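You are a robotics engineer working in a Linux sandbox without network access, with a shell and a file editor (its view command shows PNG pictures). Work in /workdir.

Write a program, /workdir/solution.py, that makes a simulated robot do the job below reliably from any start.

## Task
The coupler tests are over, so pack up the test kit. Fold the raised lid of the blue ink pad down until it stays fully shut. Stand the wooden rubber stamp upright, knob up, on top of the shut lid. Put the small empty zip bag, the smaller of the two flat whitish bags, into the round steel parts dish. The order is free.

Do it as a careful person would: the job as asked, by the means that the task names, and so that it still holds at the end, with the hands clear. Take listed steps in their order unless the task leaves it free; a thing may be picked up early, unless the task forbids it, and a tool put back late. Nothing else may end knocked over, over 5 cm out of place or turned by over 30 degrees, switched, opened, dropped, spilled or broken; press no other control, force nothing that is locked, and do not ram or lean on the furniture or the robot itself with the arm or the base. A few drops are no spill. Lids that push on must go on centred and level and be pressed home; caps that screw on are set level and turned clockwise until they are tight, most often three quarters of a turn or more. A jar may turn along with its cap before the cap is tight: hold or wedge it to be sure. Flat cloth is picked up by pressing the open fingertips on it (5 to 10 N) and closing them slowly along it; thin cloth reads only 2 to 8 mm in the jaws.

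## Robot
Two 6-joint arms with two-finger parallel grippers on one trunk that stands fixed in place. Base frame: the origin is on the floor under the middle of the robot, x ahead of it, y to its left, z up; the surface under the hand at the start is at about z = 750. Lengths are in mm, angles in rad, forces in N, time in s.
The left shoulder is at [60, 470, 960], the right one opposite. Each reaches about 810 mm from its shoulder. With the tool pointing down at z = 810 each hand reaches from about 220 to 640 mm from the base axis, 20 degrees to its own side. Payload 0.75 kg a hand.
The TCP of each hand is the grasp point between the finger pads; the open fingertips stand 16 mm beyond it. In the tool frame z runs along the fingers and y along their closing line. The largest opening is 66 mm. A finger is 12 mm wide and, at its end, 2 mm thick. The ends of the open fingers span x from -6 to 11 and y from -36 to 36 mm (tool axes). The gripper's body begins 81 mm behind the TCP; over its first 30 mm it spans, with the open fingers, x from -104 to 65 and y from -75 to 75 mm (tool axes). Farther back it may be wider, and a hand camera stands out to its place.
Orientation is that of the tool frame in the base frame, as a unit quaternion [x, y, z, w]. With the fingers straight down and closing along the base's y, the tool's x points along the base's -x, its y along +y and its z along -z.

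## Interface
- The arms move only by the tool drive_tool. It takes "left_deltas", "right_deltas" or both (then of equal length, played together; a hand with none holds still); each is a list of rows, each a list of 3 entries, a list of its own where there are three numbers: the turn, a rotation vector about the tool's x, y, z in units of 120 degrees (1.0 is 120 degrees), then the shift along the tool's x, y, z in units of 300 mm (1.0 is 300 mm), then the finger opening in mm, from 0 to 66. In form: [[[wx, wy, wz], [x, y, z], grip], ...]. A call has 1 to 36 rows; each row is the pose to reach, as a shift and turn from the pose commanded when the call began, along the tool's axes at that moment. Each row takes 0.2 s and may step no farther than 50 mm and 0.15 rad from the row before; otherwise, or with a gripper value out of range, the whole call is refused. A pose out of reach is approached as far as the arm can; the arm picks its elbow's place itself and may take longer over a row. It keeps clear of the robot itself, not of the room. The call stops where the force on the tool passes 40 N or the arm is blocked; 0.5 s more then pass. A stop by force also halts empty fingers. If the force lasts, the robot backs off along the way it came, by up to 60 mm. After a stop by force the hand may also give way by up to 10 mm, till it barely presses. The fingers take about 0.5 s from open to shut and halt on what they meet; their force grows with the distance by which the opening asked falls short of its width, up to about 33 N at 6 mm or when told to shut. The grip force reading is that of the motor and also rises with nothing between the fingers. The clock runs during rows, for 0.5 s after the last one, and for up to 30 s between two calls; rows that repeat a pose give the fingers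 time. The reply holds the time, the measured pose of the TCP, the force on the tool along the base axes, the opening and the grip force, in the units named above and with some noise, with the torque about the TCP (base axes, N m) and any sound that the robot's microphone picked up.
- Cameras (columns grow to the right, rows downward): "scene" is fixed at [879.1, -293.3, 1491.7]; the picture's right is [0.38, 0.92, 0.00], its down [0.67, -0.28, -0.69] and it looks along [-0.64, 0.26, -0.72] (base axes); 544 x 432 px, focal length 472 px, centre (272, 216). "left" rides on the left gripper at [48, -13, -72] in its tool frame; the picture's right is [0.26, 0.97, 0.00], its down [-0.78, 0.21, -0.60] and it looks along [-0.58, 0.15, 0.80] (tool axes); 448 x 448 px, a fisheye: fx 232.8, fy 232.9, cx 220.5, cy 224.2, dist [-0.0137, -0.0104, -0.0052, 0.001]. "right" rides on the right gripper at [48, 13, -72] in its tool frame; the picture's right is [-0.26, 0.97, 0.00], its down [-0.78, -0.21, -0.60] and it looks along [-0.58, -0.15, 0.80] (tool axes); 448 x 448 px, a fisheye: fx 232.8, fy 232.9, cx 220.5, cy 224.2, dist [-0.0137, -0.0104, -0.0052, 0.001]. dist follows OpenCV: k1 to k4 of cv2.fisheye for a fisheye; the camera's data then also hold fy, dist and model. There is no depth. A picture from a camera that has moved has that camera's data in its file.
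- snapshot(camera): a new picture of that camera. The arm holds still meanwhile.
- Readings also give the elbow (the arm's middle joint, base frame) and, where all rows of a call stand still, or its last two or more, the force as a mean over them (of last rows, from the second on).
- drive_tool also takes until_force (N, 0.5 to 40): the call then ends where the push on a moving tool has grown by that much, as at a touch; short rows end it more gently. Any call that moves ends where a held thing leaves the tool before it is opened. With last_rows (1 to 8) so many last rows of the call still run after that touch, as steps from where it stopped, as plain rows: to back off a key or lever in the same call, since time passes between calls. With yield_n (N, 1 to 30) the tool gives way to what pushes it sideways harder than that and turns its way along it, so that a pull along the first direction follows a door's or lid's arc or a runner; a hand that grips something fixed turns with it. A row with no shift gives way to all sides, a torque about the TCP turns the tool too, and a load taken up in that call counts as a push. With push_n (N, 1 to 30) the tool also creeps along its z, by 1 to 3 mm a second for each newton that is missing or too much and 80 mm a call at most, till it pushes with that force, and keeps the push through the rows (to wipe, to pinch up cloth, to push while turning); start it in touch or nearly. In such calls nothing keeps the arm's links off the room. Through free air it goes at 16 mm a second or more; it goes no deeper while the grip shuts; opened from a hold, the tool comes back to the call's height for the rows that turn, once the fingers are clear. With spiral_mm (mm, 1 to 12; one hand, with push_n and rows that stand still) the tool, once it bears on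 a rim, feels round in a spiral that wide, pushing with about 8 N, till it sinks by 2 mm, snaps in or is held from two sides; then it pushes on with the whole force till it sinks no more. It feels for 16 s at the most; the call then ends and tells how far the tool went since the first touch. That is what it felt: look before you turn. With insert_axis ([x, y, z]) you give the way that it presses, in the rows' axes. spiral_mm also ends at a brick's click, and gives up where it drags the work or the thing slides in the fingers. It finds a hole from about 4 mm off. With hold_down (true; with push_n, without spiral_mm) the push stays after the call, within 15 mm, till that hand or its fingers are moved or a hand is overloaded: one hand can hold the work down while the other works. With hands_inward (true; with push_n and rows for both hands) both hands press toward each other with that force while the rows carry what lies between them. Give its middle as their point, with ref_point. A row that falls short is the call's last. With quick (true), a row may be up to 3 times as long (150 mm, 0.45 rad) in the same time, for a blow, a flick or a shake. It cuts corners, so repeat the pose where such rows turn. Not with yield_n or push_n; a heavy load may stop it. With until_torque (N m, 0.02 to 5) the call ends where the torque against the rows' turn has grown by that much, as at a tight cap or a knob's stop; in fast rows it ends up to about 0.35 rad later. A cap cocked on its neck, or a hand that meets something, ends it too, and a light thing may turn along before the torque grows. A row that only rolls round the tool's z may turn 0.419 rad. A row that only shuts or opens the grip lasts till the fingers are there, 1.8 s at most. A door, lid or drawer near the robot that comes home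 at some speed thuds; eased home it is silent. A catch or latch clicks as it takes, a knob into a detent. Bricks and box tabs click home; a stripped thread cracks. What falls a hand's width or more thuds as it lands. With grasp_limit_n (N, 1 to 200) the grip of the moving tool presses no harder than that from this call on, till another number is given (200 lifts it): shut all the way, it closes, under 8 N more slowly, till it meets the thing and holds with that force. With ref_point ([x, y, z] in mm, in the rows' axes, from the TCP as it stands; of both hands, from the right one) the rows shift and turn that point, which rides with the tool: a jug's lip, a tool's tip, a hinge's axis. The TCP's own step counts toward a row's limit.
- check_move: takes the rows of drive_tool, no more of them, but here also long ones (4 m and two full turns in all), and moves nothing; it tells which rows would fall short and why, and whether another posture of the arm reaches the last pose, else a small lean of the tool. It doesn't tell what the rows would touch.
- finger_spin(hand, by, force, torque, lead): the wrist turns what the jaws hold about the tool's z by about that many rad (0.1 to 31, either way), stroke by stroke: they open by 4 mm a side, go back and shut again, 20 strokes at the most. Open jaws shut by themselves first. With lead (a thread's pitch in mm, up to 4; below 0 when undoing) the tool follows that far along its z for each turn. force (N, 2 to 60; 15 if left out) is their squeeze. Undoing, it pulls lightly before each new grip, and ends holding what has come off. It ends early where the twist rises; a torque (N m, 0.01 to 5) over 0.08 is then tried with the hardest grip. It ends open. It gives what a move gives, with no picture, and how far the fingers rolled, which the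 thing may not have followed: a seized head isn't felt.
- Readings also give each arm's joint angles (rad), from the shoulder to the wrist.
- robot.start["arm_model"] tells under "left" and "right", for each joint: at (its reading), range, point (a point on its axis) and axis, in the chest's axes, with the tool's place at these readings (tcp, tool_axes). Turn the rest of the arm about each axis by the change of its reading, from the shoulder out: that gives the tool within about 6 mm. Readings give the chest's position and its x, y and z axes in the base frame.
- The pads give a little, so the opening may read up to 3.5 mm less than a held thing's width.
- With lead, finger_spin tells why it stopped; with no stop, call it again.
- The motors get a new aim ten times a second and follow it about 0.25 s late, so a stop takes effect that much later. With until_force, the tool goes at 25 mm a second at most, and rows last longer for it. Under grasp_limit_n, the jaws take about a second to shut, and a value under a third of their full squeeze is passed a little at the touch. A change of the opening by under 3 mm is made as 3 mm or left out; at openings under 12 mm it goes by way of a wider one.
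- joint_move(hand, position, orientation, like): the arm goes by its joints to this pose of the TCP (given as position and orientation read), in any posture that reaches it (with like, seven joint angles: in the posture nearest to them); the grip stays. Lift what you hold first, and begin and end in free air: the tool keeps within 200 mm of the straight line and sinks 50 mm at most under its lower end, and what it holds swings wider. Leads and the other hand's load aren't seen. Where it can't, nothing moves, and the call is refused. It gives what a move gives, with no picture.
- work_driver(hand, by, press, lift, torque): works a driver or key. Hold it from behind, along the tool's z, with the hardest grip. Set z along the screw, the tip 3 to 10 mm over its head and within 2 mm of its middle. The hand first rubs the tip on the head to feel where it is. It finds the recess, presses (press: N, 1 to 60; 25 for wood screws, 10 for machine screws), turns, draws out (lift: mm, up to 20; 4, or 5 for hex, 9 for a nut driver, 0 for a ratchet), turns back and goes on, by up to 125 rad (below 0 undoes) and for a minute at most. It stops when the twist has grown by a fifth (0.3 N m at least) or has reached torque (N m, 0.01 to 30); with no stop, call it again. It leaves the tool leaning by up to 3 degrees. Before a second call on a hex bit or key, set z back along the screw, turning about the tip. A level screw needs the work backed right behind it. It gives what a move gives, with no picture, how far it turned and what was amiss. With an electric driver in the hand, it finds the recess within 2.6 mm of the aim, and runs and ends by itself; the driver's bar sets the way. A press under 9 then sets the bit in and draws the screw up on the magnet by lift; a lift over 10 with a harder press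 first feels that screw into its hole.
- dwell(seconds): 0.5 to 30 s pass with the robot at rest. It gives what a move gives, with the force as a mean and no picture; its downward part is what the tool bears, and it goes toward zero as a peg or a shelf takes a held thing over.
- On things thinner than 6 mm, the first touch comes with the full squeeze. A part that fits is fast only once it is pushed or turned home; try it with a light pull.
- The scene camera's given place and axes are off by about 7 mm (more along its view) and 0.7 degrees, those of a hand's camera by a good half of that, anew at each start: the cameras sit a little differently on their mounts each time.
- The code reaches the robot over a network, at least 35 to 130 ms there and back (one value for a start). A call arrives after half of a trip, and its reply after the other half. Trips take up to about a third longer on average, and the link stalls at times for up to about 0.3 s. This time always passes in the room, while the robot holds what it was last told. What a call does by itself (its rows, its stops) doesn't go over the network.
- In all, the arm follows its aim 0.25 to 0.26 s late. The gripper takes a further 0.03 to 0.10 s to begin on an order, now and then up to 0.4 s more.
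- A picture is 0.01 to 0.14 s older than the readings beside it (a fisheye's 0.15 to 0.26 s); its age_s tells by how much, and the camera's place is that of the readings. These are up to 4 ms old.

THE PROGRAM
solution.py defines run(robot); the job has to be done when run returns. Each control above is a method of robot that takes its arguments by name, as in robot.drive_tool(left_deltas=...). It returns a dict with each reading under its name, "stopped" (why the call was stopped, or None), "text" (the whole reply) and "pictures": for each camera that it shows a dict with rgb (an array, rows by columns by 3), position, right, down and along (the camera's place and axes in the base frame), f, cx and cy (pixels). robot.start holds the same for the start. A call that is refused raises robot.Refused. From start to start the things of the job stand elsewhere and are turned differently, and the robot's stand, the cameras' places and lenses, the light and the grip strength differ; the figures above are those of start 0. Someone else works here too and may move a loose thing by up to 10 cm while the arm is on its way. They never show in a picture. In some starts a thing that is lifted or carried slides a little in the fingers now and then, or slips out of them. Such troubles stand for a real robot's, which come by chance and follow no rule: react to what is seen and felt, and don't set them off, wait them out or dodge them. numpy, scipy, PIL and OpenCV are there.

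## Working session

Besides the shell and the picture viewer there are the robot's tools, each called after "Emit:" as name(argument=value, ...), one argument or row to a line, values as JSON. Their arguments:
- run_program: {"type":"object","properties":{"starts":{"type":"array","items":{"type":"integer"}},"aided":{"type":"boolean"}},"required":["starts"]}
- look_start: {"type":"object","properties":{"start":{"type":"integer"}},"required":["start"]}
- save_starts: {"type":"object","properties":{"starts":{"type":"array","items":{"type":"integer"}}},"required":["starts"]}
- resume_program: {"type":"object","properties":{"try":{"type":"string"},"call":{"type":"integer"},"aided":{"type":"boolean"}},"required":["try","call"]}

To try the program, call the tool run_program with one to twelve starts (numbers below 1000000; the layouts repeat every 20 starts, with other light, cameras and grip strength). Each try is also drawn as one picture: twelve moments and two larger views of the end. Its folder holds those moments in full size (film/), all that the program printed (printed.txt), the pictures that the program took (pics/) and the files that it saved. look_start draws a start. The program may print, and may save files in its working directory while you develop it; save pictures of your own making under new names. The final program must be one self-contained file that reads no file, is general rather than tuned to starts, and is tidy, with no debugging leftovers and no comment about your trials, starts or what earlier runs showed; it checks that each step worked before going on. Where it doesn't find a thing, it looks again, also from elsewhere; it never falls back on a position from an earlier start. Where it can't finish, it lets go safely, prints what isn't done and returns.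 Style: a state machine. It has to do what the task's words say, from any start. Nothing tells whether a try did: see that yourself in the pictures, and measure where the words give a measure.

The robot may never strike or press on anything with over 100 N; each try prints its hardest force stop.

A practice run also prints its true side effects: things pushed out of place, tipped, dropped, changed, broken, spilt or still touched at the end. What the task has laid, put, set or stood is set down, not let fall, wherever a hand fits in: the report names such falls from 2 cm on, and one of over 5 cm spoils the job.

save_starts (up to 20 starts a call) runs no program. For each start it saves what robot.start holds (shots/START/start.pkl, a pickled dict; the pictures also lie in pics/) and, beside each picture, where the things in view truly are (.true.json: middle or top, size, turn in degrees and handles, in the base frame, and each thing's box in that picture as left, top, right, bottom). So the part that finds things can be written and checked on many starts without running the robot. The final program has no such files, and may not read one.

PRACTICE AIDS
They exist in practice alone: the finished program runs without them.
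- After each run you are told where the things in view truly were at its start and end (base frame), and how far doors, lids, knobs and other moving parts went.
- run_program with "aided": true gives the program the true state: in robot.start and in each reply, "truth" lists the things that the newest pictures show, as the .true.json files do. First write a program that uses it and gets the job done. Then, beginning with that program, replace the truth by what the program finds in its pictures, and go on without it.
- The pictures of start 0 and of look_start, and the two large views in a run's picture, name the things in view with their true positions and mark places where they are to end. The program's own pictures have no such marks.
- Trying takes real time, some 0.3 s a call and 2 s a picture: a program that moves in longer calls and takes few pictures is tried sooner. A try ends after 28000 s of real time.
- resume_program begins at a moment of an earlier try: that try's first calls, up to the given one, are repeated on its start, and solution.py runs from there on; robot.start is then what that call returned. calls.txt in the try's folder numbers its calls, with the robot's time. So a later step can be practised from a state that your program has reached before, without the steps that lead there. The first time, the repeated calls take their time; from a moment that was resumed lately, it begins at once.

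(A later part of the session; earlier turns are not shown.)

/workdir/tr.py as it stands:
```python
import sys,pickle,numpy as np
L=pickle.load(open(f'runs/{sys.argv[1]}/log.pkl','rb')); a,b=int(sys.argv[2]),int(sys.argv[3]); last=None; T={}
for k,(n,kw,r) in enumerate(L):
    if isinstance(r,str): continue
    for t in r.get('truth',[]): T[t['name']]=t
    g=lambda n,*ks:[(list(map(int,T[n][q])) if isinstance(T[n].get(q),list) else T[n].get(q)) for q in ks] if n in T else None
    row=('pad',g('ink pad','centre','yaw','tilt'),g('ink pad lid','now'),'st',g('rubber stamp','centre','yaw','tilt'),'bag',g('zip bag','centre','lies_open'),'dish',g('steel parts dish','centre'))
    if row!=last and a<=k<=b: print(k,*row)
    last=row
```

Emit:
run_program(
  starts=[3,4,5,6,7,8,10,12],
  aided=true,
)

```text
start 3: the program ran to its end; ended at 174 s after 115 calls; force stops 0; side effects: none; picture: runs/012_start3/film.png
truly, at the start (base frame, mm): ink pad lid middle [347.0, 109.0, 790.0], turned to 110.5 degrees (shut 0.0, open 178.0); rubber stamp middle [379.0, -139.0, 788.0], turned 62.0 degrees; ink pad middle [341.0, 54.0, 757.0], turned -6.0 degrees; zip bag middle [663.0, -152.0, 754.0], its own corners [[636.0, -129.0, 753.0], [644.0, -181.0, 754.0], [689.0, -174.0, 754.0], [682.0, -123.0, 753.0]], 100% lying open; dish top [313.0, -397.0, 764.0], turned -51.0 degrees; sprue offcut middle [316.0, -382.0, 765.0], turned -31.0 degrees; steel parts dish middle [313.0, -397.0, 771.0], turned -51.0 degrees; sprue offcut middle [309.0, -411.0, 765.0], turned -16.0 degrees; black height gauge middle [579.0, -89.0, 763.0], turned -154.0 degrees; tweezers middle [553.0, 184.0, 757.0], turned -58.0 degrees; tweezers leg middle [555.0, 189.0, 757.0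], turned to -0.0 degrees (shut 0.0, open 5.0); leaflet bag middle [630.0, -320.0, 753.0], its own corners [[590.0, -279.0, 753.0], [586.0, -356.0, 753.0], [669.0, -362.0, 753.0], [674.0, -284.0, 753.0]], 100% lying open; studded height gauge middle [616.0, -66.0, 759.0], turned -82.0 degrees; scratched height gauge middle [595.0, -31.0, 759.0], turned 180.0 degrees
truly, at the end (base frame, mm): ink pad lid middle [341.0, 58.0, 766.0], turned to -0.0 degrees (shut 0.0, open 178.0); rubber stamp middle [338.0, 57.0, 806.0], turned 78.0 degrees; ink pad middle [341.0, 58.0, 757.0], turned -7.0 degrees; zip bag middle [297.0, -400.0, 770.0], its own corners [[277.0, -385.0, 764.0], [276.0, -418.0, 772.0], [307.0, -419.0, 772.0], [314.0, -376.0, 768.0]], 62% lying open; dish top [313.0, -397.0, 764.0], turned -51.0 degrees; steel parts dish middle [313.0, -397.0, 771.0], turned -51.0 degrees; model shunter middle [560.0, -585.0, 794.0], turned -90.0 degrees; small screwdriver middle [590.0, 505.0, 754.0], turned 28.0 degrees; tweezers middle [553.0, 184.0, 757.0], turned -58.0 degrees
truly, parts that move: ink pad lid turns from 0 (shut) to 178 (open) degrees: 110.5 at the start, -0 to 110.5 on the way, -0 at the end; tweezers leg turns from 0 (shut) to 5 (open) degrees: -0 at the start, -0 to -0 on the way, -0 at the end; keyboard second alt key slides from 0 (shut) to 4 (open) mm: -0 at the start, -0 to -0 on the way, -0 at the end; keyboard fn key slides from 0 (shut) to 4 (open) mm: -0 at the start, -0 to -0 on the way, -0 at the end; open wagon axle turns from 0 (shut) to 360 (open) degrees: -0 at the start, -0 to -0 on the way, -0 at the end
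Done.

start 4: the program ran to its end; ended at 210 s after 131 calls; force stops 0; side effects: none; picture: runs/012_start4/film.png
truly, at the start (base frame, mm): ink pad lid middle [460.0, 75.0, 790.0], turned to 110.5 degrees (shut 0.0, open 178.0); rubber stamp middle [301.0, -40.0, 788.0], turned 118.0 degrees; ink pad middle [410.0, 98.0, 757.0], turned -114.0 degrees; zip bag middle [663.0, -152.0, 754.0], its own corners [[636.0, -129.0, 753.0], [644.0, -181.0, 754.0], [689.0, -174.0, 754.0], [682.0, -122.0, 753.0]], 100% lying open; dish top [401.0, -304.0, 764.0], turned 5.0 degrees; tweezers middle [553.0, 184.0, 757.0], turned -58.0 degrees; tweezers leg middle [555.0, 189.0, 757.0], turned to -0.0 degrees (shut 0.0, open 5.0); steel parts dish middle [401.0, -304.0, 771.0], turned 5.0 degrees; scratched height gauge middle [595.0, -31.0, 759.0], turned 180.0 degrees; grey height gauge middle [636.0, -24.0, 760.0], turned -53.0 degrees; black height gauge middle [579.0, -88.0, 763.0], turned -154.0 degrees; blister pack middle [693.0, 69.0, 756.0], turned -96.0 degrees; studded height gauge middle [616.0, -66.0, 759.0], turned -82.0 degrees; brown height gauge middle [670.0, -20.0, 761.0], turned 0.0 degrees; cross screwdriver middle [670.0, 360.0, 765.0], turned -4.0 degrees; coupler sprue middle [682.0, -56.0, 756.0], turned -65.0 degrees
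truly, at the end (base frame, mm): ink pad lid middle [380.0, 109.0, 766.0], turned to -0.0 degrees (shut 0.0, open 178.0); rubber stamp middle [381.0, 107.0, 806.0], turned 134.0 degrees; ink pad middle [380.0, 109.0, 757.0], turned -110.0 degrees; zip bag middle [386.0, -305.0, 771.0], its own corners [[373.0, -282.0, 765.0], [365.0, -327.0, 767.0], [406.0, -320.0, 765.0], [405.0, -285.0, 773.0]], 65% lying open; dish top [401.0, -304.0, 764.0], turned 5.0 degrees; steel parts dish middle [401.0, -304.0, 771.0], turned 5.0 degrees; model shunter middle [560.0, -585.0, 794.0], turned -90.0 degrees; tweezers middle [553.0, 184.0, 757.0], turned -58.0 degrees
truly, parts that move: ink pad lid turns from 0 (shut) to 178 (open) degrees: 110.5 at the start, -0 to 117.4 on the way, -0 at the end; tweezers leg turns from 0 (shut) to 5 (open) degrees: -0 at the start, -0 to -0 on the way, -0 at the end; model shunter axle turns from 0 (shut) to 360 (open) degrees: 0 at the start, 0 to 0 on the way, 0 at the end; keyboard second alt key slides from 0 (shut) to 4 (open) mm: -0 at the start, -0 to -0 on the way, -0 at the end; keyboard fn key slides from 0 (shut) to 4 (open) mm: -0 at the start, -0 to -0 on the way, -0 at the end; keyboard menu key slides from 0 (shut) to 4 (open) mm: -0 at the start, -0 to -0 on the way, -0 at the end; keyboard forward arrow key slides from 0 (shut) to 4 (open) mm: -0 at the start, -0 to -0 on the way, -0 at the end; keyboard down arrow key slides from 0 (shut) to 4 (open) mm: -0 at the start, -0 to -0 on the way, -0 at the end
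fold_lid: the ink pad has moved
Done.

start 5: the program ran to its end; ended at 182 s after 117 calls; force stops 0; side effects: none; picture: runs/012_start5/film.png
truly, at the start (base frame, mm): ink pad lid middle [286.0, 18.0, 790.0], turned to 110.5 degrees (shut 0.0, open 178.0); rubber stamp middle [332.0, -5.0, 788.0], turned 164.0 degrees; ink pad middle [277.0, 73.0, 757.0], turned -171.0 degrees; zip bag middle [663.0, -152.0, 754.0], its own corners [[636.0, -129.0, 753.0], [644.0, -181.0, 754.0], [689.0, -174.0, 754.0], [682.0, -123.0, 753.0]], 100% lying open; dish top [336.0, -299.0, 764.0], turned 138.0 degrees; sprue offcut middle [338.0, -285.0, 765.0], turned 173.0 degrees; steel parts dish middle [336.0, -299.0, 771.0], turned 138.0 degrees; sprue offcut middle [335.0, -315.0, 765.0], turned 158.0 degrees; tweezers middle [553.0, 184.0, 757.0], turned -58.0 degrees; tweezers leg middle [555.0, 189.0, 757.0], turned to -0.0 degrees (shut 0.0, open 5.0); black height gauge middle [579.0, -89.0, 763.0], turned -154.0 degrees; scratched height gauge middle [595.0, -31.0, 759.0], turned 180.0 degrees; leaflet bag middle [630.0, -320.0, 753.0], its own corners [[590.0, -279.0, 753.0], [586.0, -356.0, 753.0], [669.0, -362.0, 753.0], [674.0, -284.0, 753.0]], 100% lying open; studded height gauge middle [616.0, -66.0, 759.0], turned -82.0 degrees; grey height gauge middle [636.0, -24.0, 760.0], turned -53.0 degrees; brown height gauge middle [670.0, -21.0, 761.0], turned 0.0 degrees
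truly, at the end (base frame, mm): ink pad lid middle [274.0, 81.0, 766.0], turned to -0.0 degrees (shut 0.0, open 178.0); rubber stamp middle [273.0, 77.0, 806.0], turned 162.0 degrees; ink pad middle [273.0, 81.0, 757.0], turned -171.0 degrees; zip bag middle [322.0, -303.0, 770.0], its own corners [[306.0, -285.0, 764.0], [300.0, -319.0, 772.0], [329.0, -324.0, 770.0], [342.0, -282.0, 771.0]], 59% lying open; dish top [336.0, -299.0, 764.0], turned 138.0 degrees; steel parts dish middle [336.0, -299.0, 771.0], turned 138.0 degrees; model shunter middle [560.0, -585.0, 794.0], turned -90.0 degrees; tweezers middle [553.0, 184.0, 757.0], turned -58.0 degrees
truly, parts that move: ink pad lid turns from 0 (shut) to 178 (open) degrees: 110.5 at the start, -0 to 110.5 on the way, -0 at the end; tweezers leg turns from 0 (shut) to 5 (open) degrees: -0 at the start, -0 to -0 on the way, -0 at the end; keyboard second alt key slides from 0 (shut) to 4 (open) mm: -0 at the start, -0 to -0 on the way, -0 at the end; model shunter axle turns from 0 (shut) to 360 (open) degrees: 0 at the start, 0 to 0 on the way, 0 at the end; model shunter axle turns from 0 (shut) to 360 (open) degrees: 0 at the start, 0 to 0 on the way, 0 at the end; model shunter axle turns from 0 (shut) to 360 (open) degrees: 0 at the start, 0 to 0 on the way, 0 at the end
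Done.

start 6: the program ran to its end; ended at 216 s after 147 calls; force stops 0; side effects: none; picture: runs/012_start6/film.png
truly, at the start (base frame, mm): ink pad lid middle [306.0, 89.0, 790.0], turned to 110.5 degrees (shut 0.0, open 178.0); rubber stamp middle [395.0, -157.0, 788.0], turned -90.0 degrees; ink pad middle [356.0, 66.0, 757.0], turned 66.0 degrees; zip bag middle [613.0, -152.0, 754.0], its own corners [[586.0, -129.0, 753.0], [594.0, -181.0, 754.0], [639.0, -174.0, 754.0], [632.0, -122.0, 753.0]], 100% lying open; dish top [290.0, -342.0, 764.0], turned 128.0 degrees; sprue offcut middle [295.0, -328.0, 765.0], turned 163.0 degrees; steel parts dish middle [290.0, -342.0, 771.0], turned 128.0 degrees; sprue offcut middle [287.0, -357.0, 765.0], turned 148.0 degrees; black height gauge middle [529.0, -88.0, 763.0], turned -154.0 degrees; leaflet bag middle [580.0, -320.0, 753.0], its own corners [[541.0, -278.0, 753.0], [536.0, -356.0, 753.0], [619.0, -362.0, 753.0], [624.0, -284.0, 753.0]], 100% lying open; studded height gauge middle [566.0, -66.0, 759.0], turned -82.0 degrees; scratched height gauge middle [545.0, -31.0, 759.0], turned 180.0 degrees; trip pin coupler middle [611.0, -69.0, 756.0], turned -153.0 degrees; grey height gauge middle [586.0, -24.0, 760.0], turned -53.0 degrees; coupler box middle [583.0, 4.0, 754.0], turned -132.0 degrees; half used sprue middle [645.0, -85.0, 754.0], turned -53.0 degrees
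truly, at the end (base frame, mm): ink pad lid middle [356.0, 66.0, 766.0], turned to -0.0 degrees (shut 0.0, open 178.0); rubber stamp middle [361.0, 74.0, 806.0], turned -73.0 degrees; ink pad middle [356.0, 66.0, 757.0], turned 66.0 degrees; zip bag middle [273.0, -346.0, 771.0], its own corners [[254.0, -328.0, 765.0], [260.0, -374.0, 767.0], [294.0, -354.0, 769.0], [285.0, -321.0, 776.0]], 65% lying open; dish top [290.0, -342.0, 764.0], turned 128.0 degrees; sprue offcut middle [287.0, -357.0, 765.0], turned 148.0 degrees; steel parts dish middle [290.0, -342.0, 771.0], turned 128.0 degrees; sprue offcut middle [295.0, -328.0, 765.0], turned 163.0 degrees; model shunter middle [510.0, -585.0, 794.0], turned -90.0 degrees; speed knob middle [621.0, -612.0, 818.0], turned to 0.0 degrees (shut 0.0, open 270.0); leaflet bag middle [580.0, -320.0, 753.0], its own corners [[541.0, -278.0, 753.0], [536.0, -356.0, 753.0], [619.0, -362.0, 753.0], [624.0, -284.0, 753.0]], 100% lying open; cross screwdriver middle [620.0, 360.0, 765.0], turned -4.0 degrees; tweezers middle [503.0, 184.0, 757.0], turned -58.0 degrees; direction slider middle [601.0, -690.0, 815.0], slid to 18.0 (shut 0.0, open 18.0); tweezers leg middle [505.0, 189.0, 757.0], turned to -0.0 degrees (shut 0.0, open 5.0); open wagon middle [510.0, -770.0, 785.0], turned -90.0 degrees
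truly, parts that move: ink pad lid turns from 0 (shut) to 178 (open) degrees: 110.5 at the start, -0 to 110.5 on the way, -0 at the end; speed knob turns from 0 (shut) to 270 (open) degrees: 0 at the start, 0 to 0 on the way, 0 at the end; tweezers leg turns from 0 (shut) to 5 (open) degrees: -0 at the start, -0 to -0 on the way, -0 at the end; direction slider slides from 0 (shut) to 18 (open) mm: 18 at the start, 18 to 18 on the way, 18 at the end; model shunter axle turns from 0 (shut) to 360 (open) degrees: 0 at the start, 0 to 0 on the way, 0 at the end; model shunter axle turns from 0 (shut) to 360 (open) degrees: 0 at the start, 0 to 0 on the way, 0 at the end; model shunter axle turns from 0 (shut) to 360 (open) degrees: 0 at the start, 0 to 0 on the way, 0 at the end; open wagon axle turns from 0 (shut) to 360 (open) degrees: -0 at the start, -0 to -0 on the way, -0 at the end
Done.

start 7: the program ran to its end; ended at 174 s after 113 calls; force stops 0; side effects: none; picture: runs/012_start7/film.png
truly, at the start (base frame, mm): ink pad lid middle [367.0, 90.0, 790.0], turned to 110.5 degrees (shut 0.0, open 178.0); rubber stamp middle [267.0, -60.0, 788.0], turned -166.0 degrees; ink pad middle [336.0, 136.0, 757.0], turned -146.0 degrees; zip bag middle [613.0, -102.0, 754.0], its own corners [[586.0, -79.0, 753.0], [594.0, -131.0, 754.0], [639.0, -124.0, 754.0], [632.0, -72.0, 753.0]], 100% lying open; dish top [322.0, -231.0, 764.0], turned -111.0 degrees; sprue offcut middle [337.0, -226.0, 765.0], turned -91.0 degrees; steel parts dish middle [322.0, -231.0, 771.0], turned -111.0 degrees; sprue offcut middle [308.0, -234.0, 765.0], turned -76.0 degrees; black height gauge middle [529.0, -38.0, 763.0], turned -154.0 degrees; studded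 height gauge middle [566.0, -16.0, 759.0], turned -82.0 degrees; scratched height gauge middle [545.0, 19.0, 759.0], turned 180.0 degrees; tweezers middle [503.0, 234.0, 757.0], turned -58.0 degrees; tweezers leg middle [505.0, 239.0, 757.0], turned to -0.0 degrees (shut 0.0, open 5.0); leaflet bag middle [580.0, -270.0, 753.0], its own corners [[541.0, -228.0, 753.0], [536.0, -306.0, 753.0], [619.0, -312.0, 753.0], [624.0, -234.0, 753.0]], 100% lying open; whisker coupler middle [565.0, 41.0, 760.0], turned 95.0 degrees; grey height gauge middle [586.0, 26.0, 760.0], turned -53.0 degrees
truly, at the end (base frame, mm): ink pad lid middle [334.0, 137.0, 766.0], turned to -0.0 degrees (shut 0.0, open 178.0); rubber stamp middle [333.0, 136.0, 806.0], turned -150.0 degrees; ink pad middle [334.0, 137.0, 757.0], turned -146.0 degrees; zip bag middle [312.0, -236.0, 772.0], its own corners [[293.0, -222.0, 764.0], [300.0, -264.0, 776.0], [329.0, -243.0, 764.0], [324.0, -211.0, 779.0]], 56% lying open; dish top [322.0, -231.0, 764.0], turned -111.0 degrees; model shunter middle [510.0, -535.0, 794.0], turned -90.0 degrees; sprue offcut middle [308.0, -234.0, 765.0], turned -76.0 degrees; steel parts dish middle [322.0, -231.0, 771.0], turned -111.0 degrees; tweezers middle [503.0, 234.0, 757.0], turned -58.0 degrees; speed knob middle [621.0, -562.0, 818.0], turned to 0.0 degrees (shut 0.0, open 270.0); open wagon middle [510.0, -720.0, 785.0], turned -90.0 degrees; tweezers leg middle [505.0, 239.0, 757.0], turned to -0.0 degrees (shut 0.0, open 5.0); direction slider middle [601.0, -640.0, 815.0], slid to 18.0 (shut 0.0, open 18.0); cross screwdriver middle [620.0, 410.0, 765.0], turned -4.0 degrees; leaflet bag middle [580.0, -270.0, 753.0], its own corners [[541.0, -228.0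, 753.0], [536.0, -306.0, 753.0], [619.0, -312.0, 753.0], [624.0, -234.0, 753.0]], 100% lying open; art brush middle [630.0, 480.0, 755.0], turned 7.0 degrees
truly, parts that move: ink pad lid turns from 0 (shut) to 178 (open) degrees: 110.5 at the start, -0 to 110.5 on the way, -0 at the end; tweezers leg turns from 0 (shut) to 5 (open) degrees: -0 at the start, -0 to -0 on the way, -0 at the end; speed knob turns from 0 (shut) to 270 (open) degrees: 0 at the start, 0 to 0 on the way, 0 at the end; direction slider slides from 0 (shut) to 18 (open) mm: 18 at the start, 18 to 18 on the way, 18 at the end; keyboard second alt key slides from 0 (shut) to 4 (open) mm: -0 at the start, -0 to -0 on the way, -0 at the end; model shunter axle turns from 0 (shut) to 360 (open) degrees: 0 at the start, 0 to 0 on the way, 0 at the end
Done.

start 8: the program ran to its end; ended at 182 s after 119 calls; force stops 0; side effects: none; picture: runs/012_start8/film.png
truly, at the start (base frame, mm): ink pad lid middle [258.0, 222.0, 790.0], turned to 110.5 degrees (shut 0.0, open 178.0); rubber stamp middle [309.0, -108.0, 788.0], turned -66.0 degrees; ink pad middle [295.0, 181.0, 757.0], turned 42.0 degrees; zip bag middle [613.0, -152.0, 754.0], its own corners [[586.0, -129.0, 753.0], [594.0, -181.0, 754.0], [639.0, -174.0, 754.0], [632.0, -122.0, 753.0]], 100% lying open; dish top [299.0, -399.0, 764.0], turned 73.0 degrees; black height gauge middle [529.0, -88.0, 763.0], turned -154.0 degrees; studded height gauge middle [566.0, -66.0, 759.0], turned -82.0 degrees; scratched height gauge middle [545.0, -31.0, 759.0], turned 180.0 degrees; grey height gauge middle [586.0, -24.0, 760.0], turned -53.0 degrees; tweezers middle [503.0, 184.0, 757.0], turned -58.0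 degrees; brown height gauge middle [620.0, -20.0, 761.0], turned 0.0 degrees; tweezers leg middle [505.0, 189.0, 757.0], turned to -0.0 degrees (shut 0.0, open 5.0); sprue offcut middle [313.0, -395.0, 765.0], turned 108.0 degrees; coupler sprue middle [632.0, -56.0, 756.0], turned -65.0 degrees; leaflet bag middle [580.0, -320.0, 753.0], its own corners [[541.0, -278.0, 753.0], [536.0, -356.0, 753.0], [619.0, -362.0, 753.0], [624.0, -284.0, 753.0]], 100% lying open; steel parts dish middle [299.0, -399.0, 771.0], turned 73.0 degrees
truly, at the end (base frame, mm): ink pad lid middle [295.0, 181.0, 766.0], turned to -0.0 degrees (shut 0.0, open 178.0); rubber stamp middle [300.0, 178.0, 806.0], turned -48.0 degrees; ink pad middle [296.0, 181.0, 757.0], turned 42.0 degrees; zip bag middle [288.0, -397.0, 770.0], its own corners [[278.0, -373.0, 765.0], [265.0, -419.0, 769.0], [307.0, -413.0, 764.0], [308.0, -379.0, 770.0]], 69% lying open; dish top [299.0, -399.0, 764.0], turned 73.0 degrees; steel parts dish middle [299.0, -399.0, 771.0], turned 73.0 degrees; sprue offcut middle [313.0, -395.0, 765.0], turned 108.0 degrees; model shunter middle [510.0, -585.0, 794.0], turned -90.0 degrees; small screwdriver middle [540.0, 505.0, 754.0], turned 28.0 degrees; speed knob middle [621.0, -612.0, 818.0], turned to 0.0 degrees (shut 0.0, open 270.0); leaflet bag middle [580.0, -320.0, 753.0], its own corners [[541.0, -278.0, 753.0], [536.0, -356.0, 753.0], [619.0, -362.0, 753.0], [624.0, -284.0, 753.0]], 100% lying open; tweezers middle [503.0, 184.0, 757.0], turned -58.0 degrees; cross screwdriver middle [620.0, 360.0, 765.0], turned -4.0 degrees; direction slider middle [601.0, -690.0, 815.0], slid to 18.0 (shut 0.0, open 18.0); tweezers leg middle [505.0, 189.0, 757.0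], turned to -0.0 degrees (shut 0.0, open 5.0); open wagon middle [510.0, -770.0, 785.0], turned -90.0 degrees
truly, parts that move: ink pad lid turns from 0 (shut) to 178 (open) degrees: 110.5 at the start, -0 to 110.5 on the way, -0 at the end; tweezers leg turns from 0 (shut) to 5 (open) degrees: -0 at the start, -0 to -0 on the way, -0 at the end; speed knob turns from 0 (shut) to 270 (open) degrees: 0 at the start, 0 to 0 on the way, 0 at the end; keyboard second alt key slides from 0 (shut) to 4 (open) mm: -0 at the start, -0 to -0 on the way, -0 at the end; keyboard forward arrow key slides from 0 (shut) to 4 (open) mm: -0 at the start, -0 to -0 on the way, -0 at the end; keyboard down arrow key slides from 0 (shut) to 4 (open) mm: -0 at the start, -0 to -0 on the way, -0 at the end; keyboard back arrow key slides from 0 (shut) to 4 (open) mm: -0 at the start, -0 to -0 on the way, -0 at the end; open wagon axle turns from 0 (shut) to 360 (open) degrees: -0 at the start, -0 to -0 on the way, -0 at the end
Done.

start 10: the program ran to its end; ended at 208 s after 127 calls; force stops 0; side effects: none; picture: runs/012_start10/film.png
truly, at the start (base frame, mm): ink pad lid middle [385.0, 66.0, 790.0], turned to 110.5 degrees (shut 0.0, open 178.0); rubber stamp middle [403.0, -176.0, 788.0], turned 167.0 degrees; ink pad middle [350.0, 109.0, 757.0], turned -141.0 degrees; zip bag middle [613.0, -202.0, 754.0], its own corners [[586.0, -179.0, 753.0], [594.0, -231.0, 754.0], [639.0, -224.0, 754.0], [632.0, -173.0, 753.0]], 100% lying open; dish top [299.0, -397.0, 764.0], turned 24.0 degrees; tweezers middle [503.0, 134.0, 757.0], turned -58.0 degrees; tweezers leg middle [505.0, 139.0, 757.0], turned to -0.0 degrees (shut 0.0, open 5.0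); black height gauge middle [529.0, -139.0, 763.0], turned -154.0 degrees; steel parts dish middle [299.0, -397.0, 771.0], turned 24.0 degrees; studded height gauge middle [566.0, -116.0, 759.0], turned -82.0 degrees; scratched height gauge middle [545.0, -81.0, 759.0], turned 180.0 degrees; grey height gauge middle [586.0, -74.0, 760.0], turned -53.0 degrees; leaflet bag middle [580.0, -370.0, 753.0], its own corners [[540.0, -329.0, 753.0], [536.0, -406.0, 753.0], [619.0, -412.0, 753.0], [624.0, -334.0, 753.0]], 100% lying open; brown height gauge middle [620.0, -71.0, 761.0], turned 0.0 degrees; coupler sprue middle [632.0, -106.0, 756.0], turned -65.0 degrees; half used sprue middle [645.0, -135.0, 754.0], turned -53.0 degrees
truly, at the end (base frame, mm): ink pad lid middle [331.0, 187.0, 766.0], turned to -0.0 degrees (shut 0.0, open 178.0); rubber stamp middle [403.0, -176.0, 788.0], turned 167.0 degrees; ink pad middle [331.0, 187.0, 757.0], turned -158.0 degrees; zip bag middle [288.0, -399.0, 770.0], its own corners [[275.0, -376.0, 767.0], [266.0, -421.0, 767.0], [310.0, -413.0, 764.0], [309.0, -380.0, 768.0]], 69% lying open; dish top [299.0, -397.0, 764.0], turned 24.0 degrees; steel parts dish middle [299.0, -397.0, 771.0], turned 24.0 degrees; small screwdriver middle [540.0, 455.0, 754.0], turned 28.0 degrees; model shunter middle [510.0, -635.0, 794.0], turned -90.0 degrees; leaflet bag middle [580.0, -370.0, 753.0], its own corners [[540.0, -329.0, 753.0], [536.0, -406.0, 753.0], [619.0, -412.0, 753.0], [624.0, -334.0, 753.0]], 100% lying open; test card middle [300.0, 800.0, 750.0], turned -84.0 degrees; speed knob middle [621.0, -662.0, 818.0], turned to 0.0 degrees (shut 0.0, open 270.0); cross screwdriver middle [620.0, 310.0, 765.0], turned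 -4.0 degrees; art brush middle [630.0, 380.0, 755.0], turned 7.0 degrees
truly, parts that move: ink pad lid turns from 0 (shut) to 178 (open) degrees: 110.5 at the start, -0 to 113.6 on the way, -0 at the end; tweezers leg turns from 0 (shut) to 5 (open) degrees: -0 at the start, -0 to -0 on the way, -0 at the end; speed knob turns from 0 (shut) to 270 (open) degrees: 0 at the start, 0 to 0 on the way, 0 at the end; keyboard second alt key slides from 0 (shut) to 4 (open) mm: -0 at the start, -0 to -0 on the way, -0 at the end; keyboard fn key slides from 0 (shut) to 4 (open) mm: -0 at the start, -0 to -0 on the way, -0 at the end; keyboard space key slides from 0 (shut) to 4 (open) mm: -0 at the start, -0 to -0 on the way, -0 at the end; keyboard down arrow key slides from 0 (shut) to 4 (open) mm: -0 at the start, -0 to -0 on the way, -0 at the end; keyboard forward arrow key slides from 0 (shut) to 4 (open) mm: -0 at the start, -0 to -0 on the way, -0 at the end
reach_lid: the ink pad is not in sight
reach_lid: the ink pad has moved
reach_stamp: the rubber stamp has moved
reach_stamp: the rubber stamp has moved
reach_stamp: the rubber stamp has moved
reach_stamp: the rubber stamp has moved
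reach_stamp: the rubber stamp has moved
reach_stamp: the rubber stamp has moved
reach_stamp: the rubber stamp has moved
Not done: the stamp does not stand on the shut lid

start 12: the program ran to its end; ended at 183 s after 118 calls; force stops 0; side effects: none; picture: runs/012_start12/film.png
truly, at the start (base frame, mm): ink pad lid middle [323.0, 67.0, 790.0], turned to 110.5 degrees (shut 0.0, open 178.0); rubber stamp middle [399.0, -16.0, 788.0], turned 45.0 degrees; ink pad middle [269.0, 56.0, 757.0], turned -78.0 degrees; zip bag middle [613.0, -102.0, 754.0], its own corners [[586.0, -79.0, 753.0], [594.0, -131.0, 754.0], [639.0, -124.0, 754.0], [632.0, -73.0, 753.0]], 100% lying open; dish top [340.0, -270.0, 764.0], turned -156.0 degrees; steel parts dish middle [340.0, -270.0, 771.0], turned -156.0 degrees; black height gauge middle [529.0, -39.0, 763.0], turned -154.0 degrees; studded height gauge middle [566.0, -16.0, 759.0], turned -82.0 degrees; scratched height gauge middle [545.0, 19.0, 759.0], turned 180.0 degrees; leaflet bag middle [580.0, -270.0, 753.0], its own corners [[541.0, -229.0, 753.0], [536.0, -306.0, 753.0], [619.0, -312.0, 753.0], [624.0, -234.0, 753.0]], 100% lying open; tweezers middle [503.0, 234.0, 757.0], turned -58.0 degrees; tweezers leg middle [505.0, 239.0, 757.0], turned to -0.0 degrees (shut 0.0, open 5.0); grey height gauge middle [586.0, 26.0, 760.0], turned -53.0 degrees; coupler box middle [583.0, 54.0, 754.0], turned -132.0 degrees
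truly, at the end (base frame, mm): ink pad lid middle [269.0, 59.0, 766.0], turned to -0.0 degrees (shut 0.0, open 178.0); rubber stamp middle [269.0, 58.0, 806.0], turned 63.0 degrees; ink pad middle [269.0, 59.0, 757.0], turned -79.0 degrees; zip bag middle [327.0, -275.0, 772.0], its own corners [[308.0, -261.0, 764.0], [314.0, -302.0, 774.0], [347.0, -283.0, 765.0], [337.0, -249.0, 777.0]], 59% lying open; dish top [340.0, -270.0, 764.0], turned -156.0 degrees; steel parts dish middle [340.0, -270.0, 771.0], turned -156.0 degrees; model shunter middle [510.0, -535.0, 794.0], turned -90.0 degrees; tweezers middle [503.0, 234.0, 757.0], turned -58.0 degrees; speed knob middle [621.0, -562.0, 818.0], turned to 0.0 degrees (shut 0.0, open 270.0); tweezers leg middle [505.0, 239.0, 757.0], turned to -0.0 degrees (shut 0.0, open 5.0); open wagon middle [510.0, -720.0, 785.0], turned -90.0 degrees; direction slider middle [601.0, -640.0, 815.0], slid to 18.0 (shut 0.0, open 18.0); leaflet bag middle [580.0, -270.0, 753.0], its own corners [[541.0, -229.0, 753.0], [536.0, -306.0, 753.0], [619.0, -312.0, 753.0], [624.0, -234.0, 753.0]], 100% lying open
truly, parts that move: ink pad lid turns from 0 (shut) to 178 (open) degrees: 110.5 at the start, -0 to 110.5 on the way, -0 at the end; tweezers leg turns from 0 (shut) to 5 (open) degrees: -0 at the start, -0 to -0 on the way, -0 at the end; direction slider slides from 0 (shut) to 18 (open) mm: 18 at the start, 18 to 18 on the way, 18 at the end; keyboard second alt key slides from 0 (shut) to 4 (open) mm: -0 at the start, -0 to -0 on the way, -0 at the end; keyboard fn key slides from 0 (shut) to 4 (open) mm: -0 at the start, -0 to -0 on the way, -0 at the end; keyboard menu key slides from 0 (shut) to 4 (open) mm: -0 at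 the start, -0 to -0 on the way, -0 at the end; model shunter axle turns from 0 (shut) to 360 (open) degrees: 0 at the start, 0 to 0 on the way, 0 at the end; model shunter axle turns from 0 (shut) to 360 (open) degrees: 0 at the start, 0 to 0 on the way, 0 at the end
Done.
```

```bash
cd /workdir && grep -v '^[0-9]*     ' runs/012_start10/out.txt | head -90; python3 tr.py 012_start10 0 60
```

```text
0 == survey right
0  > ink pad search 0.96 [349.7 117.4 750. ] [218.1   0.    0.  110. ] err [-0.1  0.2  0.5]
0  > ink pad search 0.93 [363.  104.7 750. ] [218.8   0.    0.  110. ] err [-3.3 -2.5  2. ]
0  > ink pad search 0.78 [351.3 106.4 750. ] [217.8   0.    0.  116.3] err [2.6 2.5 3.1]
0  > rubber stamp search 0.82 [ 413.4 -172.7  814. ] [-16.   0.   0.   0.] err [ 0.1 -0.2 -5.9]
0  > rubber stamp search 0.83 [ 409.6 -174.4  814. ] [-9.8  0.   0.   0. ] err [-1.7 -0.9  0.1]
0  > rubber stamp search 0.95 [ 407.6 -172.8  814. ] [166.8   0.    0.    0. ] err [ 4.8  2.4 -0.8]
0  > steel dish search 0.84 [ 326.5 -397.4  791. ] [0. 0. 0. 0.] err [-0.1 -1.2  0.5]
0  > steel dish search 0.56 [505.6 680.1 791. ] [0. 0. 0. 0.] err [-2.8 -1.   2.2]
0  > steel dish search 0.93 [ 302.8 -392.4  791. ] [0. 0. 0. 0.] err [5.2 2.6 9.7]
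0  > zip bag search 0.68 [ 616.5 -196.5  753. ] [6. 0. 0. 0.] err [0. 0. 0.]
0 == choose right
0 == search right
0 == reach_lid right
3  > ink pad refind 0.94 [359.8 103.5 750. ] [219.    0.    0.  109.4] err [-4.5 -2.5  3.3]
5  > ink pad refind 0.95 [355.9 109.6 750. ] [219.    0.    0.  108.3] err [2.2 1.2 0.5]
8  > ink pad search none
8  > ink pad refind none
8 !! the ink pad is not in sight
8 == recover left
9 == choose left
9 == search left
9 == reach_lid left
11  > ink pad search 0.96 [341.6 182.2 750. ] [202.6   0.    0.  110.4] err [-1.1 -0.5  1.4]
11  > ink pad refind 0.96 [341.6 182.2 750. ] [202.6   0.    0.  110.4] err [-1.1 -0.5  1.4]
11 !! the ink pad has moved
11 == recover left
12 == choose left
12 == search left
12 == reach_lid left
14  > ink pad refind 0.9 [341.4 180.2 750. ] [202.5   0.    0.  111.8] err [-1.  -0.1 -1.1]
16  > ink pad refind 0.94 [340.2 182.8 750. ] [202.6   0.    0.  110.2] err [0.8 0.5 0.6]
19  > ink pad refind 0.95 [337.5 186.1 750. ] [202.6   0.    0.  111.7] err [ 0.9  1.  -1.8]
19 == fold_lid left
25  > ink pad refind 0.88 [337.3 185.7 750. ] [202.7   0.    0.   99. ] err [-0.5  0.1  0.2]
30  > ink pad search 0.73 [337.6 186.6 750. ] [202.3   0.    0.   81.5] err [ 0.4 -0.5 -2.1]
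30  > ink pad refind 0.73 [337.5 186.6 750. ] [202.3   0.    0.   81.6] err [ 0.4 -0.5 -2.1]
35  > ink pad refind 0.96 [337.3 188.2 750. ] [202.2   0.    0.   58.4] err [ 1.2  0.  -0. ]
40  > ink pad refind 0.98 [336.9 188.2 750. ] [202.2   0.    0.   32.4] err [ 0.   0.1 -0. ]
47 == press_lid left
51  > ink pad refind 0.94 [332.9 187.2 750. ] [202.4   0.    0.   -1. ] err [-1.3  1.6 -0.5]
51 == choose left
51 == search left
51 == reach_stamp left
55  > rubber stamp refind 0.88 [ 408.  -174.8  814. ] [168.   0.   0.   0.] err [ 4.3  1.3 -1.5]
57  > rubber stamp refind 0.9 [ 395.1 -160.3  814. ] [170.8   0.    0.    0. ] err [-2.2 -0.5  5.7]
57 !! the rubber stamp has moved
57 == recover right
58 == choose right
58 == search right
58 == reach_stamp right
60  > rubber stamp search 0.95 [ 408.1 -173.5  814. ] [167.7   0.    0.    0. ] err [ 2.2  1.2 -1.5]
60  > rubber stamp refind 0.95 [ 408.1 -173.5  814. ] [167.7   0.    0.    0. ] err [ 2.2  1.2 -1.5]
62  > rubber stamp search 0.91 [ 394.6 -160.2  814. ] [171.3   0.    0.    0. ] err [-2.3 -1.3  1.5]
62  > rubber stamp refind 0.91 [ 394.6 -160.2  814. ] [171.3   0.    0.    0. ] err [-2.3 -1.3  1.5]
62 !! the rubber stamp has moved
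62 == recover right
63 == choose right
63 == search right
63 == reach_stamp right
65  > rubber stamp search 0.94 [ 408.2 -173.6  814. ] [-12.2   0.    0.    0. ] err [ 2.2  1.4 -1.4]
65  > rubber stamp refind 0.94 [ 408.2 -173.6  814. ] [-12.2   0.    0.    0. ] err [ 2.2  1.4 -1.4]
67  > rubber stamp refind 0.9 [ 394.7 -160.3  814. ] [-9.1  0.   0.   0. ] err [-2.4 -1.5  1.1]
67 !! the rubber stamp has moved
67 == recover right
68 == choose right
68 == search right
68 == reach_stamp right
70  > rubber stamp search 0.94 [ 408.6 -173.1  814. ] [-12.3   0.    0.    0. ] err [ 2.6  1.3 -1.6]
70  > rubber stamp refind 0.94 [ 408.6 -173.1  814. ] [-12.3   0.    0.    0. ] err [ 2.6  1.3 -1.6]
72  > rubber stamp search 0.85 [ 394.7 -160.5  814. ] [170.9   0.    0.    0. ] err [-2.6 -1.1  1.9]
72  > rubber stamp refind 0.85 [ 394.7 -160.5  814. ] [170.9   0.    0.    0. ] err [-2.6 -1.1  1.9]
72 !! the rubber stamp has moved
72 == recover right
73 == choose right
73 == search right
73 == reach_stamp right
75  > rubber stamp search 0.94 [ 408.3 -173.3  814. ] [-12.1   0.    0.    0. ] err [ 2.5  1.3 -1.5]
75  > rubber stamp refind 0.94 [ 408.3 -173.3  814. ] [-12.1   0.    0.    0. ] err [ 2.5  1.3 -1.5]
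77  > rubber stamp search 0.9 [ 394.7 -160.1  814. ] [-9.2  0.   0.   0. ] err [-2.3 -1.3  1.4]
77  > rubber stamp refind 0.9 [ 394.7 -160.1  814. ] [-9.2  0.   0.   0. ] err [-2.3 -1.3  1.4]
77 !! the rubber stamp has moved
77 == recover right
78 == choose right
78 == search right
78 == reach_stamp right
80  > rubber stamp search 0.95 [ 408.3 -173.5  814. ] [167.8   0.    0.    0. ] err [ 2.2  1.3 -1. ]
80  > rubber stamp refind 0.95 [ 408.3 -173.5  814. ] [167.8   0.    0.    0. ] err [ 2.2  1.3 -1. ]
82  > rubber stamp search 0.89 [ 394.3 -160.3  814. ] [170.7   0.    0.    0. ] err [-2.5 -1.4  0.9]
82  > rubber stamp refind 0.89 [ 394.3 -160.3  814. ] [170.7   0.    0.    0. ] err [-2.5 -1.4  0.9]
0 pad [[350, 109, 757], -141.0, 0] [110.5] st [[403, -176, 788], 167.0, 0] bag [[613, -202, 754], 1.0] dish [[299, -397, 771]]
6 pad [[334, 185, 757], -157.0, 0] [113.6] st [[403, -176, 788], 167.0, 0] bag [[613, -202, 754], 1.0] dish [[299, -397, 771]]
20 pad [[334, 185, 757], -157.0, 0] [112.3] st [[403, -176, 788], 167.0, 0] bag [[613, -202, 754], 1.0] dish [[299, -397, 771]]
22 pad [[334, 185, 757], -157.0, 0] [111.0] st [[403, -176, 788], 167.0, 0] bag [[613, -202, 754], 1.0] dish [[299, -397, 771]]
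23 pad [[334, 185, 757], -158.0, 0] [104.3] st [[403, -176, 788], 167.0, 0] bag [[613, -202, 754], 1.0] dish [[299, -397, 771]]
24 pad [[334, 185, 757], -158.0, 0] [101.0] st [[403, -176, 788], 167.0, 0] bag [[613, -202, 754], 1.0] dish [[299, -397, 771]]
26 pad [[334, 185, 757], -158.0, 0] [98.7] st [[403, -176, 788], 167.0, 0] bag [[613, -202, 754], 1.0] dish [[299, -397, 771]]
27 pad [[334, 185, 757], -158.0, 0] [93.4] st [[403, -176, 788], 167.0, 0] bag [[613, -202, 754], 1.0] dish [[299, -397, 771]]
28 pad [[334, 185, 757], -158.0, 0] [87.5] st [[403, -176, 788], 167.0, 0] bag [[613, -202, 754], 1.0] dish [[299, -397, 771]]
29 pad [[334, 185, 757], -158.0, 0] [83.0] st [[403, -176, 788], 167.0, 0] bag [[613, -202, 754], 1.0] dish [[299, -397, 771]]
31 pad [[334, 185, 757], -158.0, 0] [76.6] st [[403, -176, 788], 167.0, 0] bag [[613, -202, 754], 1.0] dish [[299, -397, 771]]
32 pad [[334, 185, 757], -158.0, 0] [72.6] st [[403, -176, 788], 167.0, 0] bag [[613, -202, 754], 1.0] dish [[299, -397, 771]]
33 pad [[334, 185, 757], -158.0, 0] [63.3] st [[403, -176, 788], 167.0, 0] bag [[613, -202, 754], 1.0] dish [[299, -397, 771]]
34 pad [[334, 185, 757], -158.0, 0] [58.7] st [[403, -176, 788], 167.0, 0] bag [[613, -202, 754], 1.0] dish [[299, -397, 771]]
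36 pad [[334, 185, 757], -158.0, 0] [46.4] st [[403, -176, 788], 167.0, 0] bag [[613, -202, 754], 1.0] dish [[299, -397, 771]]
37 pad [[334, 185, 757], -158.0, 0] [41.6] st [[403, -176, 788], 167.0, 0] bag [[613, -202, 754], 1.0] dish [[299, -397, 771]]
38 pad [[334, 185, 757], -158.0, 0] [38.3] st [[403, -176, 788], 167.0, 0] bag [[613, -202, 754], 1.0] dish [[299, -397, 771]]
39 pad [[334, 185, 757], -158.0, 0] [32.9] st [[403, -176, 788], 167.0, 0] bag [[613, -202, 754], 1.0] dish [[299, -397, 771]]
41 pad [[334, 185, 757], -158.0, 0] [27.8] st [[403, -176, 788], 167.0, 0] bag [[613, -202, 754], 1.0] dish [[299, -397, 771]]
42 pad [[334, 185, 757], -158.0, 0] [21.1] st [[403, -176, 788], 167.0, 0] bag [[613, -202, 754], 1.0] dish [[299, -397, 771]]
43 pad [[334, 185, 757], -158.0, 0] [18.4] st [[403, -176, 788], 167.0, 0] bag [[613, -202, 754], 1.0] dish [[299, -397, 771]]
44 pad [[334, 185, 757], -158.0, 0] [12.0] st [[403, -176, 788], 167.0, 0] bag [[613, -202, 754], 1.0] dish [[299, -397, 771]]
45 pad [[334, 185, 757], -158.0, 0] [7.3] st [[403, -176, 788], 167.0, 0] bag [[613, -202, 754], 1.0] dish [[299, -397, 771]]
46 pad [[334, 185, 757], -158.0, 0] [4.7] st [[403, -176, 788], 167.0, 0] bag [[613, -202, 754], 1.0] dish [[299, -397, 771]]
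47 pad [[334, 185, 757], -158.0, 0] [1.2] st [[403, -176, 788], 167.0, 0] bag [[613, -202, 754], 1.0] dish [[299, -397, 771]]
48 pad [[334, 185, 757], -158.0, 0] [-0.0] st [[403, -176, 788], 167.0, 0] bag [[613, -202, 754], 1.0] dish [[299, -397, 771]]
50 pad [[331, 187, 757], -158.0, 0] [-0.0] st [[403, -176, 788], 167.0, 0] bag [[613, -202, 754], 1.0] dish [[299, -397, 771]]
```

```bash
cd /workdir && head -70 runs/012_start4/out.txt; python3 tr.py 012_start4 0 60
```

```text
0 == survey right
0  > ink pad search 0.96 [396.1  87.1 750. ] [246.    0.    0.  109.6] err [-0.1  0.  -2. ]
0  > ink pad search 0.94 [421.2  91.5 750. ] [244.6   0.    0.  110.3] err [-1.8 -4.5 -1.5]
0  > ink pad search 0.94 [400.5 110.7 750. ] [249.4   0.    0.  113.6] err [ 2.7 -1.3 -3. ]
0  > rubber stamp search 0.9 [277.9 -46.4 814. ] [120.   0.   0.   0.] err [0.  0.1 1.1]
0  > rubber stamp search 0.92 [296.9 -46.2 814. ] [116.6   0.    0.    0. ] err [-1.3 -1.8  2. ]
0  > rubber stamp search 0.95 [295.8 -46.5 814. ] [121.9   0.    0.    0. ] err [ 0.9 -0.3 -1.2]
0  > steel dish search 0.83 [ 415.1 -316.2  791. ] [0. 0. 0. 0.] err [ 0.  -1.2  0.9]
0  > steel dish search 0.45 [560.9  19.8 791. ] [0. 0. 0. 0.] err [ -5.8 -14.2  16.5]
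0  > steel dish search 0.78 [ 408.3 -296.9  791. ] [0. 0. 0. 0.] err [2.3 1.  4. ]
0  > zip bag search 0.75 [ 652.5 -157.5  753. ] [12.  0.  0.  0.] err [0. 0. 0.]
0 == choose right
0 == search right
0 == reach_lid right
1     r 11 [ 279.6 -469.7  996.3] gap 66.0 F [11.7  0.5  3.5]
2     l 7 [430.2  73.6 923.2] gap 66.0 F [-16.3  18.   -3.9]
3  > ink pad refind 0.96 [418.8  98.2 750. ] [244.6   0.    0.  109.9] err [-1.2 -4.   2.1]
3  > rubber stamp refind 0.76 [297.6 -35.4 814. ] [117.5   0.    0.    0. ] err [1.2 3.1 0.7]
4     l 5 [505.6  56.  862.8] gap 0.0 F [-18.6  16.3   0.6]
5  > ink pad refind 0.96 [416.3 102.  750. ] [244.5   0.    0.  108.5] err [0.6 1.3 0.9]
6     l 8 [503.2  60.5 810.9] gap 0.0 F [ 1.7 -1.6  5.3]
7  > ink pad refind 0.94 [413.6 102.7 750. ] [244.7   0.    0.  109.4] err [ 0.1  1.  -1.3]
7 == fold_lid left
8     l 4 [489.9  70.  785.9] gap 0.0 F [ 20.3 -19.3  -6.1]
9     l 8 [490.2  66.5 812.6] gap 0.0 F [ 19.2 -17.9  -6.3]
10     l 3 [485.1  69.1 817.2] gap 0.0 F [ 20.4 -16.8  -4.2]
11     l 3 [479.6  71.5 821.4] gap 0.0 F [ 20.2 -17.2  -4. ]
12  > ink pad refind 0.96 [395.9 106.8 750. ] [247.6   0.    0.  116.3] err [0.1 0.1 0.2]
12 !! the ink pad has moved
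12 == recover left
13     l 9 [478.8  70.5 909.2] gap 0.0 F [ 1.  -0.6 -8.5]
13 == choose left
13 == search left
13 == reach_lid left
14     l 7 [429.9  92.1 911.6] gap 65.8 F [ 2.5 -2.  -1.8]
15  > ink pad refind 0.97 [397.4 104.7 750. ] [247.4   0.    0.  117. ] err [-0.1 -1.4 -0.7]
15  > rubber stamp refind 0.82 [298.  -34.1 814. ] [117.6   0.    0.    0. ] err [ 0.7  2.3 -0.4]
16     l 5 [491.5  64.6 856. ] gap 0.0 F [-17.7  15.7   0.4]
17  > ink pad refind 0.96 [397.1 106.8 750. ] [247.3   0.    0.  115.8] err [0.2 0.8 1.2]
18     l 8 [492.7  66.  809.6] gap 0.0 F [ 3.1 -3.3  4.9]
19     l 2 [491.7  67.4 802.3] gap 0.0 F [ 3.3 -2.6  6.7]
20  > ink pad refind 0.94 [395.  107.1 750. ] [247.5   0.    0.  116.6] err [-0.1  0.8 -1.3]
20 == fold_lid left
21     l 5 [479.1  75.5 786.8] gap 0.0 F [ 21.3 -19.5  -6.5]
22     l 7 [479.   72.1 807.8] gap 0.0 F [ 21.  -18.6  -4.4]
23     l 3 [475.1  72.9 811.1] gap 0.0 F [ 19.4 -18.9  -5. ]
24     l 3 [471.1  76.5 814.9] gap 0.0 F [ 20.8 -18.7  -4.5]
25     l 3 [466.4  78.6 818.2] gap 0.0 F [ 19.4 -17.4  -5. ]
26     l 3 [461.4  79.1 821.2] gap 0.0 F [ 16.3 -14.6  -5.4]
27  > ink pad refind 0.97 [387.6 107.9 750. ] [248.4   0.    0.  108.1] err [0.1 0.1 0.2]
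28     l 5 [448.6  83.5 827.1] gap 0.0 F [ 18.3 -16.   -4.8]
29     l 3 [443.   85.7 827.6] gap 0.0 F [ 17.7 -16.4  -4.8]
30     l 4 [434.1  89.8 830.8] gap 0.0 F [ 14.9 -15.3  -5.3]
31     l 3 [427.8  91.5 830.4] gap 0.0 F [ 15.9 -15.8  -5.4]
32  > ink pad refind 0.8 [386. 108. 750.] [248.6   0.    0.   80.5] err [-0.2 -0.4 -1. ]
33     l 3 [421.4  93.9 831.9] gap 0.0 F [ 15.3 -14.6  -4.9]
34     l 3 [417.1  96.5 830.5] gap 0.0 F [ 15.1 -14.   -4.5]
35     l 3 [409.9  98.  829.3] gap 0.0 F [ 14.7 -14.7  -4.1]
36     l 3 [406.7 100.4 826.8] gap 0.0 F [ 14.  -14.8  -5.5]
37  > ink pad refind 0.92 [384.5 108.2 750. ] [248.5   0.    0.   58.9] err [0.5 1.2 0.7]
38     l 6 [398.9 104.8 814.4] gap 0.0 F [ 11.9 -12.2  -3.4]
39     l 3 [394.8 104.8 816.5] gap 0.0 F [ 13.2 -15.5  -5.6]
40     l 3 [391.  106.6 817.2] gap 0.0 F [ 12.8 -14.   -5.9]
41     l 6 [388.3 107.8 812.6] gap 0.0 F [ 6.1 -6.2  1.1]
42  > ink pad refind 0.96 [385.2 108.1 750. ] [248.7   0.    0.   32.3] err [-0.2 -0.1 -0.3]
43     l 3 [385.7 107.7 810.8] gap 0.0 F [ 5.6 -4.1  2.1]
44     l 4 [380.1 109.4 803.8] gap 0.0 F [ 5.3 -5.3  2.8]
45     l 3 [379.9 110.2 802.5] gap 0.0 F [ 3.4 -2.8  4.9]
46     l 3 [377.7 110.7 797.7] gap 0.0 F [ 2.1 -1.9  5.5]
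47     l 3 [376.4 110.7 793.9] gap 0.0 F [ 2.6 -2.2  7. ]
0 pad [[410, 98, 757], -114.0, 0] [110.5] st [[301, -40, 788], 118.0, 0] bag [[663, -152, 754], 1.0] dish [[401, -304, 771]]
8 pad [[392, 102, 757], -111.0, 0] [117.4] st [[301, -40, 788], 118.0, 0] bag [[663, -152, 754], 1.0] dish [[401, -304, 771]]
9 pad [[392, 102, 757], -111.0, 0] [117.2] st [[301, -40, 788], 118.0, 0] bag [[663, -152, 754], 1.0] dish [[401, -304, 771]]
21 pad [[386, 103, 757], -110.0, 0] [115.0] st [[301, -40, 788], 118.0, 0] bag [[663, -152, 754], 1.0] dish [[401, -304, 771]]
25 pad [[386, 104, 757], -110.0, 0] [111.7] st [[301, -40, 788], 118.0, 0] bag [[663, -152, 754], 1.0] dish [[401, -304, 771]]
26 pad [[385, 104, 757], -111.0, 0] [108.7] st [[301, -40, 788], 118.0, 0] bag [[663, -152, 754], 1.0] dish [[401, -304, 771]]
28 pad [[384, 104, 757], -110.0, 0] [98.2] st [[301, -40, 788], 118.0, 0] bag [[663, -152, 754], 1.0] dish [[401, -304, 771]]
29 pad [[384, 104, 757], -110.0, 0] [93.3] st [[301, -40, 788], 118.0, 0] bag [[663, -152, 754], 1.0] dish [[401, -304, 771]]
30 pad [[384, 104, 757], -110.0, 0] [85.6] st [[301, -40, 788], 118.0, 0] bag [[663, -152, 754], 1.0] dish [[401, -304, 771]]
31 pad [[384, 104, 757], -110.0, 0] [80.6] st [[301, -40, 788], 118.0, 0] bag [[663, -152, 754], 1.0] dish [[401, -304, 771]]
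33 pad [[384, 104, 757], -110.0, 0] [75.5] st [[301, -40, 788], 118.0, 0] bag [[663, -152, 754], 1.0] dish [[401, -304, 771]]
34 pad [[384, 104, 757], -110.0, 0] [70.2] st [[301, -40, 788], 118.0, 0] bag [[663, -152, 754], 1.0] dish [[401, -304, 771]]
35 pad [[384, 104, 757], -110.0, 0] [63.0] st [[301, -40, 788], 118.0, 0] bag [[663, -152, 754], 1.0] dish [[401, -304, 771]]
36 pad [[384, 104, 757], -110.0, 0] [58.1] st [[301, -40, 788], 118.0, 0] bag [[663, -152, 754], 1.0] dish [[401, -304, 771]]
38 pad [[384, 104, 757], -110.0, 0] [41.7] st [[301, -40, 788], 118.0, 0] bag [[663, -152, 754], 1.0] dish [[401, -304, 771]]
39 pad [[384, 104, 757], -110.0, 0] [39.2] st [[301, -40, 788], 118.0, 0] bag [[663, -152, 754], 1.0] dish [[401, -304, 771]]
40 pad [[384, 104, 757], -110.0, 0] [38.4] st [[301, -40, 788], 118.0, 0] bag [[663, -152, 754], 1.0] dish [[401, -304, 771]]
41 pad [[384, 104, 757], -110.0, 0] [32.4] st [[301, -40, 788], 118.0, 0] bag [[663, -152, 754], 1.0] dish [[401, -304, 771]]
43 pad [[384, 104, 757], -110.0, 0] [29.3] st [[301, -40, 788], 118.0, 0] bag [[663, -152, 754], 1.0] dish [[401, -304, 771]]
44 pad [[384, 104, 757], -110.0, 0] [20.0] st [[301, -40, 788], 118.0, 0] bag [[663, -152, 754], 1.0] dish [[401, -304, 771]]
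45 pad [[384, 104, 757], -110.0, 0] [18.9] st [[301, -40, 788], 118.0, 0] bag [[663, -152, 754], 1.0] dish [[401, -304, 771]]
46 pad [[384, 104, 757], -110.0, 0] [13.3] st [[301, -40, 788], 118.0, 0] bag [[663, -152, 754], 1.0] dish [[401, -304, 771]]
47 pad [[384, 104, 757], -110.0, 0] [9.1] st [[301, -40, 788], 118.0, 0] bag [[663, -152, 754], 1.0] dish [[401, -304, 771]]
48 pad [[384, 104, 757], -110.0, 0] [6.3] st [[301, -40, 788], 118.0, 0] bag [[663, -152, 754], 1.0] dish [[401, -304, 771]]
49 pad [[384, 104, 757], -110.0, 0] [2.6] st [[301, -40, 788], 118.0, 0] bag [[663, -152, 754], 1.0] dish [[401, -304, 771]]
50 pad [[384, 104, 757], -110.0, 0] [0.3] st [[301, -40, 788], 118.0, 0] bag [[663, -152, 754], 1.0] dish [[401, -304, 771]]
51 pad [[384, 104, 757], -110.0, 0] [-0.0] st [[301, -40, 788], 118.0, 0] bag [[663, -152, 754], 1.0] dish [[401, -304, 771]]
52 pad [[385, 103, 757], -110.0, 0] [-0.0] st [[301, -40, 788], 118.0, 0] bag [[663, -152, 754], 1.0] dish [[401, -304, 771]]
53 pad [[380, 109, 757], -110.0, 0] [-0.0] st [[301, -40, 788], 118.0, 0] bag [[663, -152, 754], 1.0] dish [[401, -304, 771]]
```

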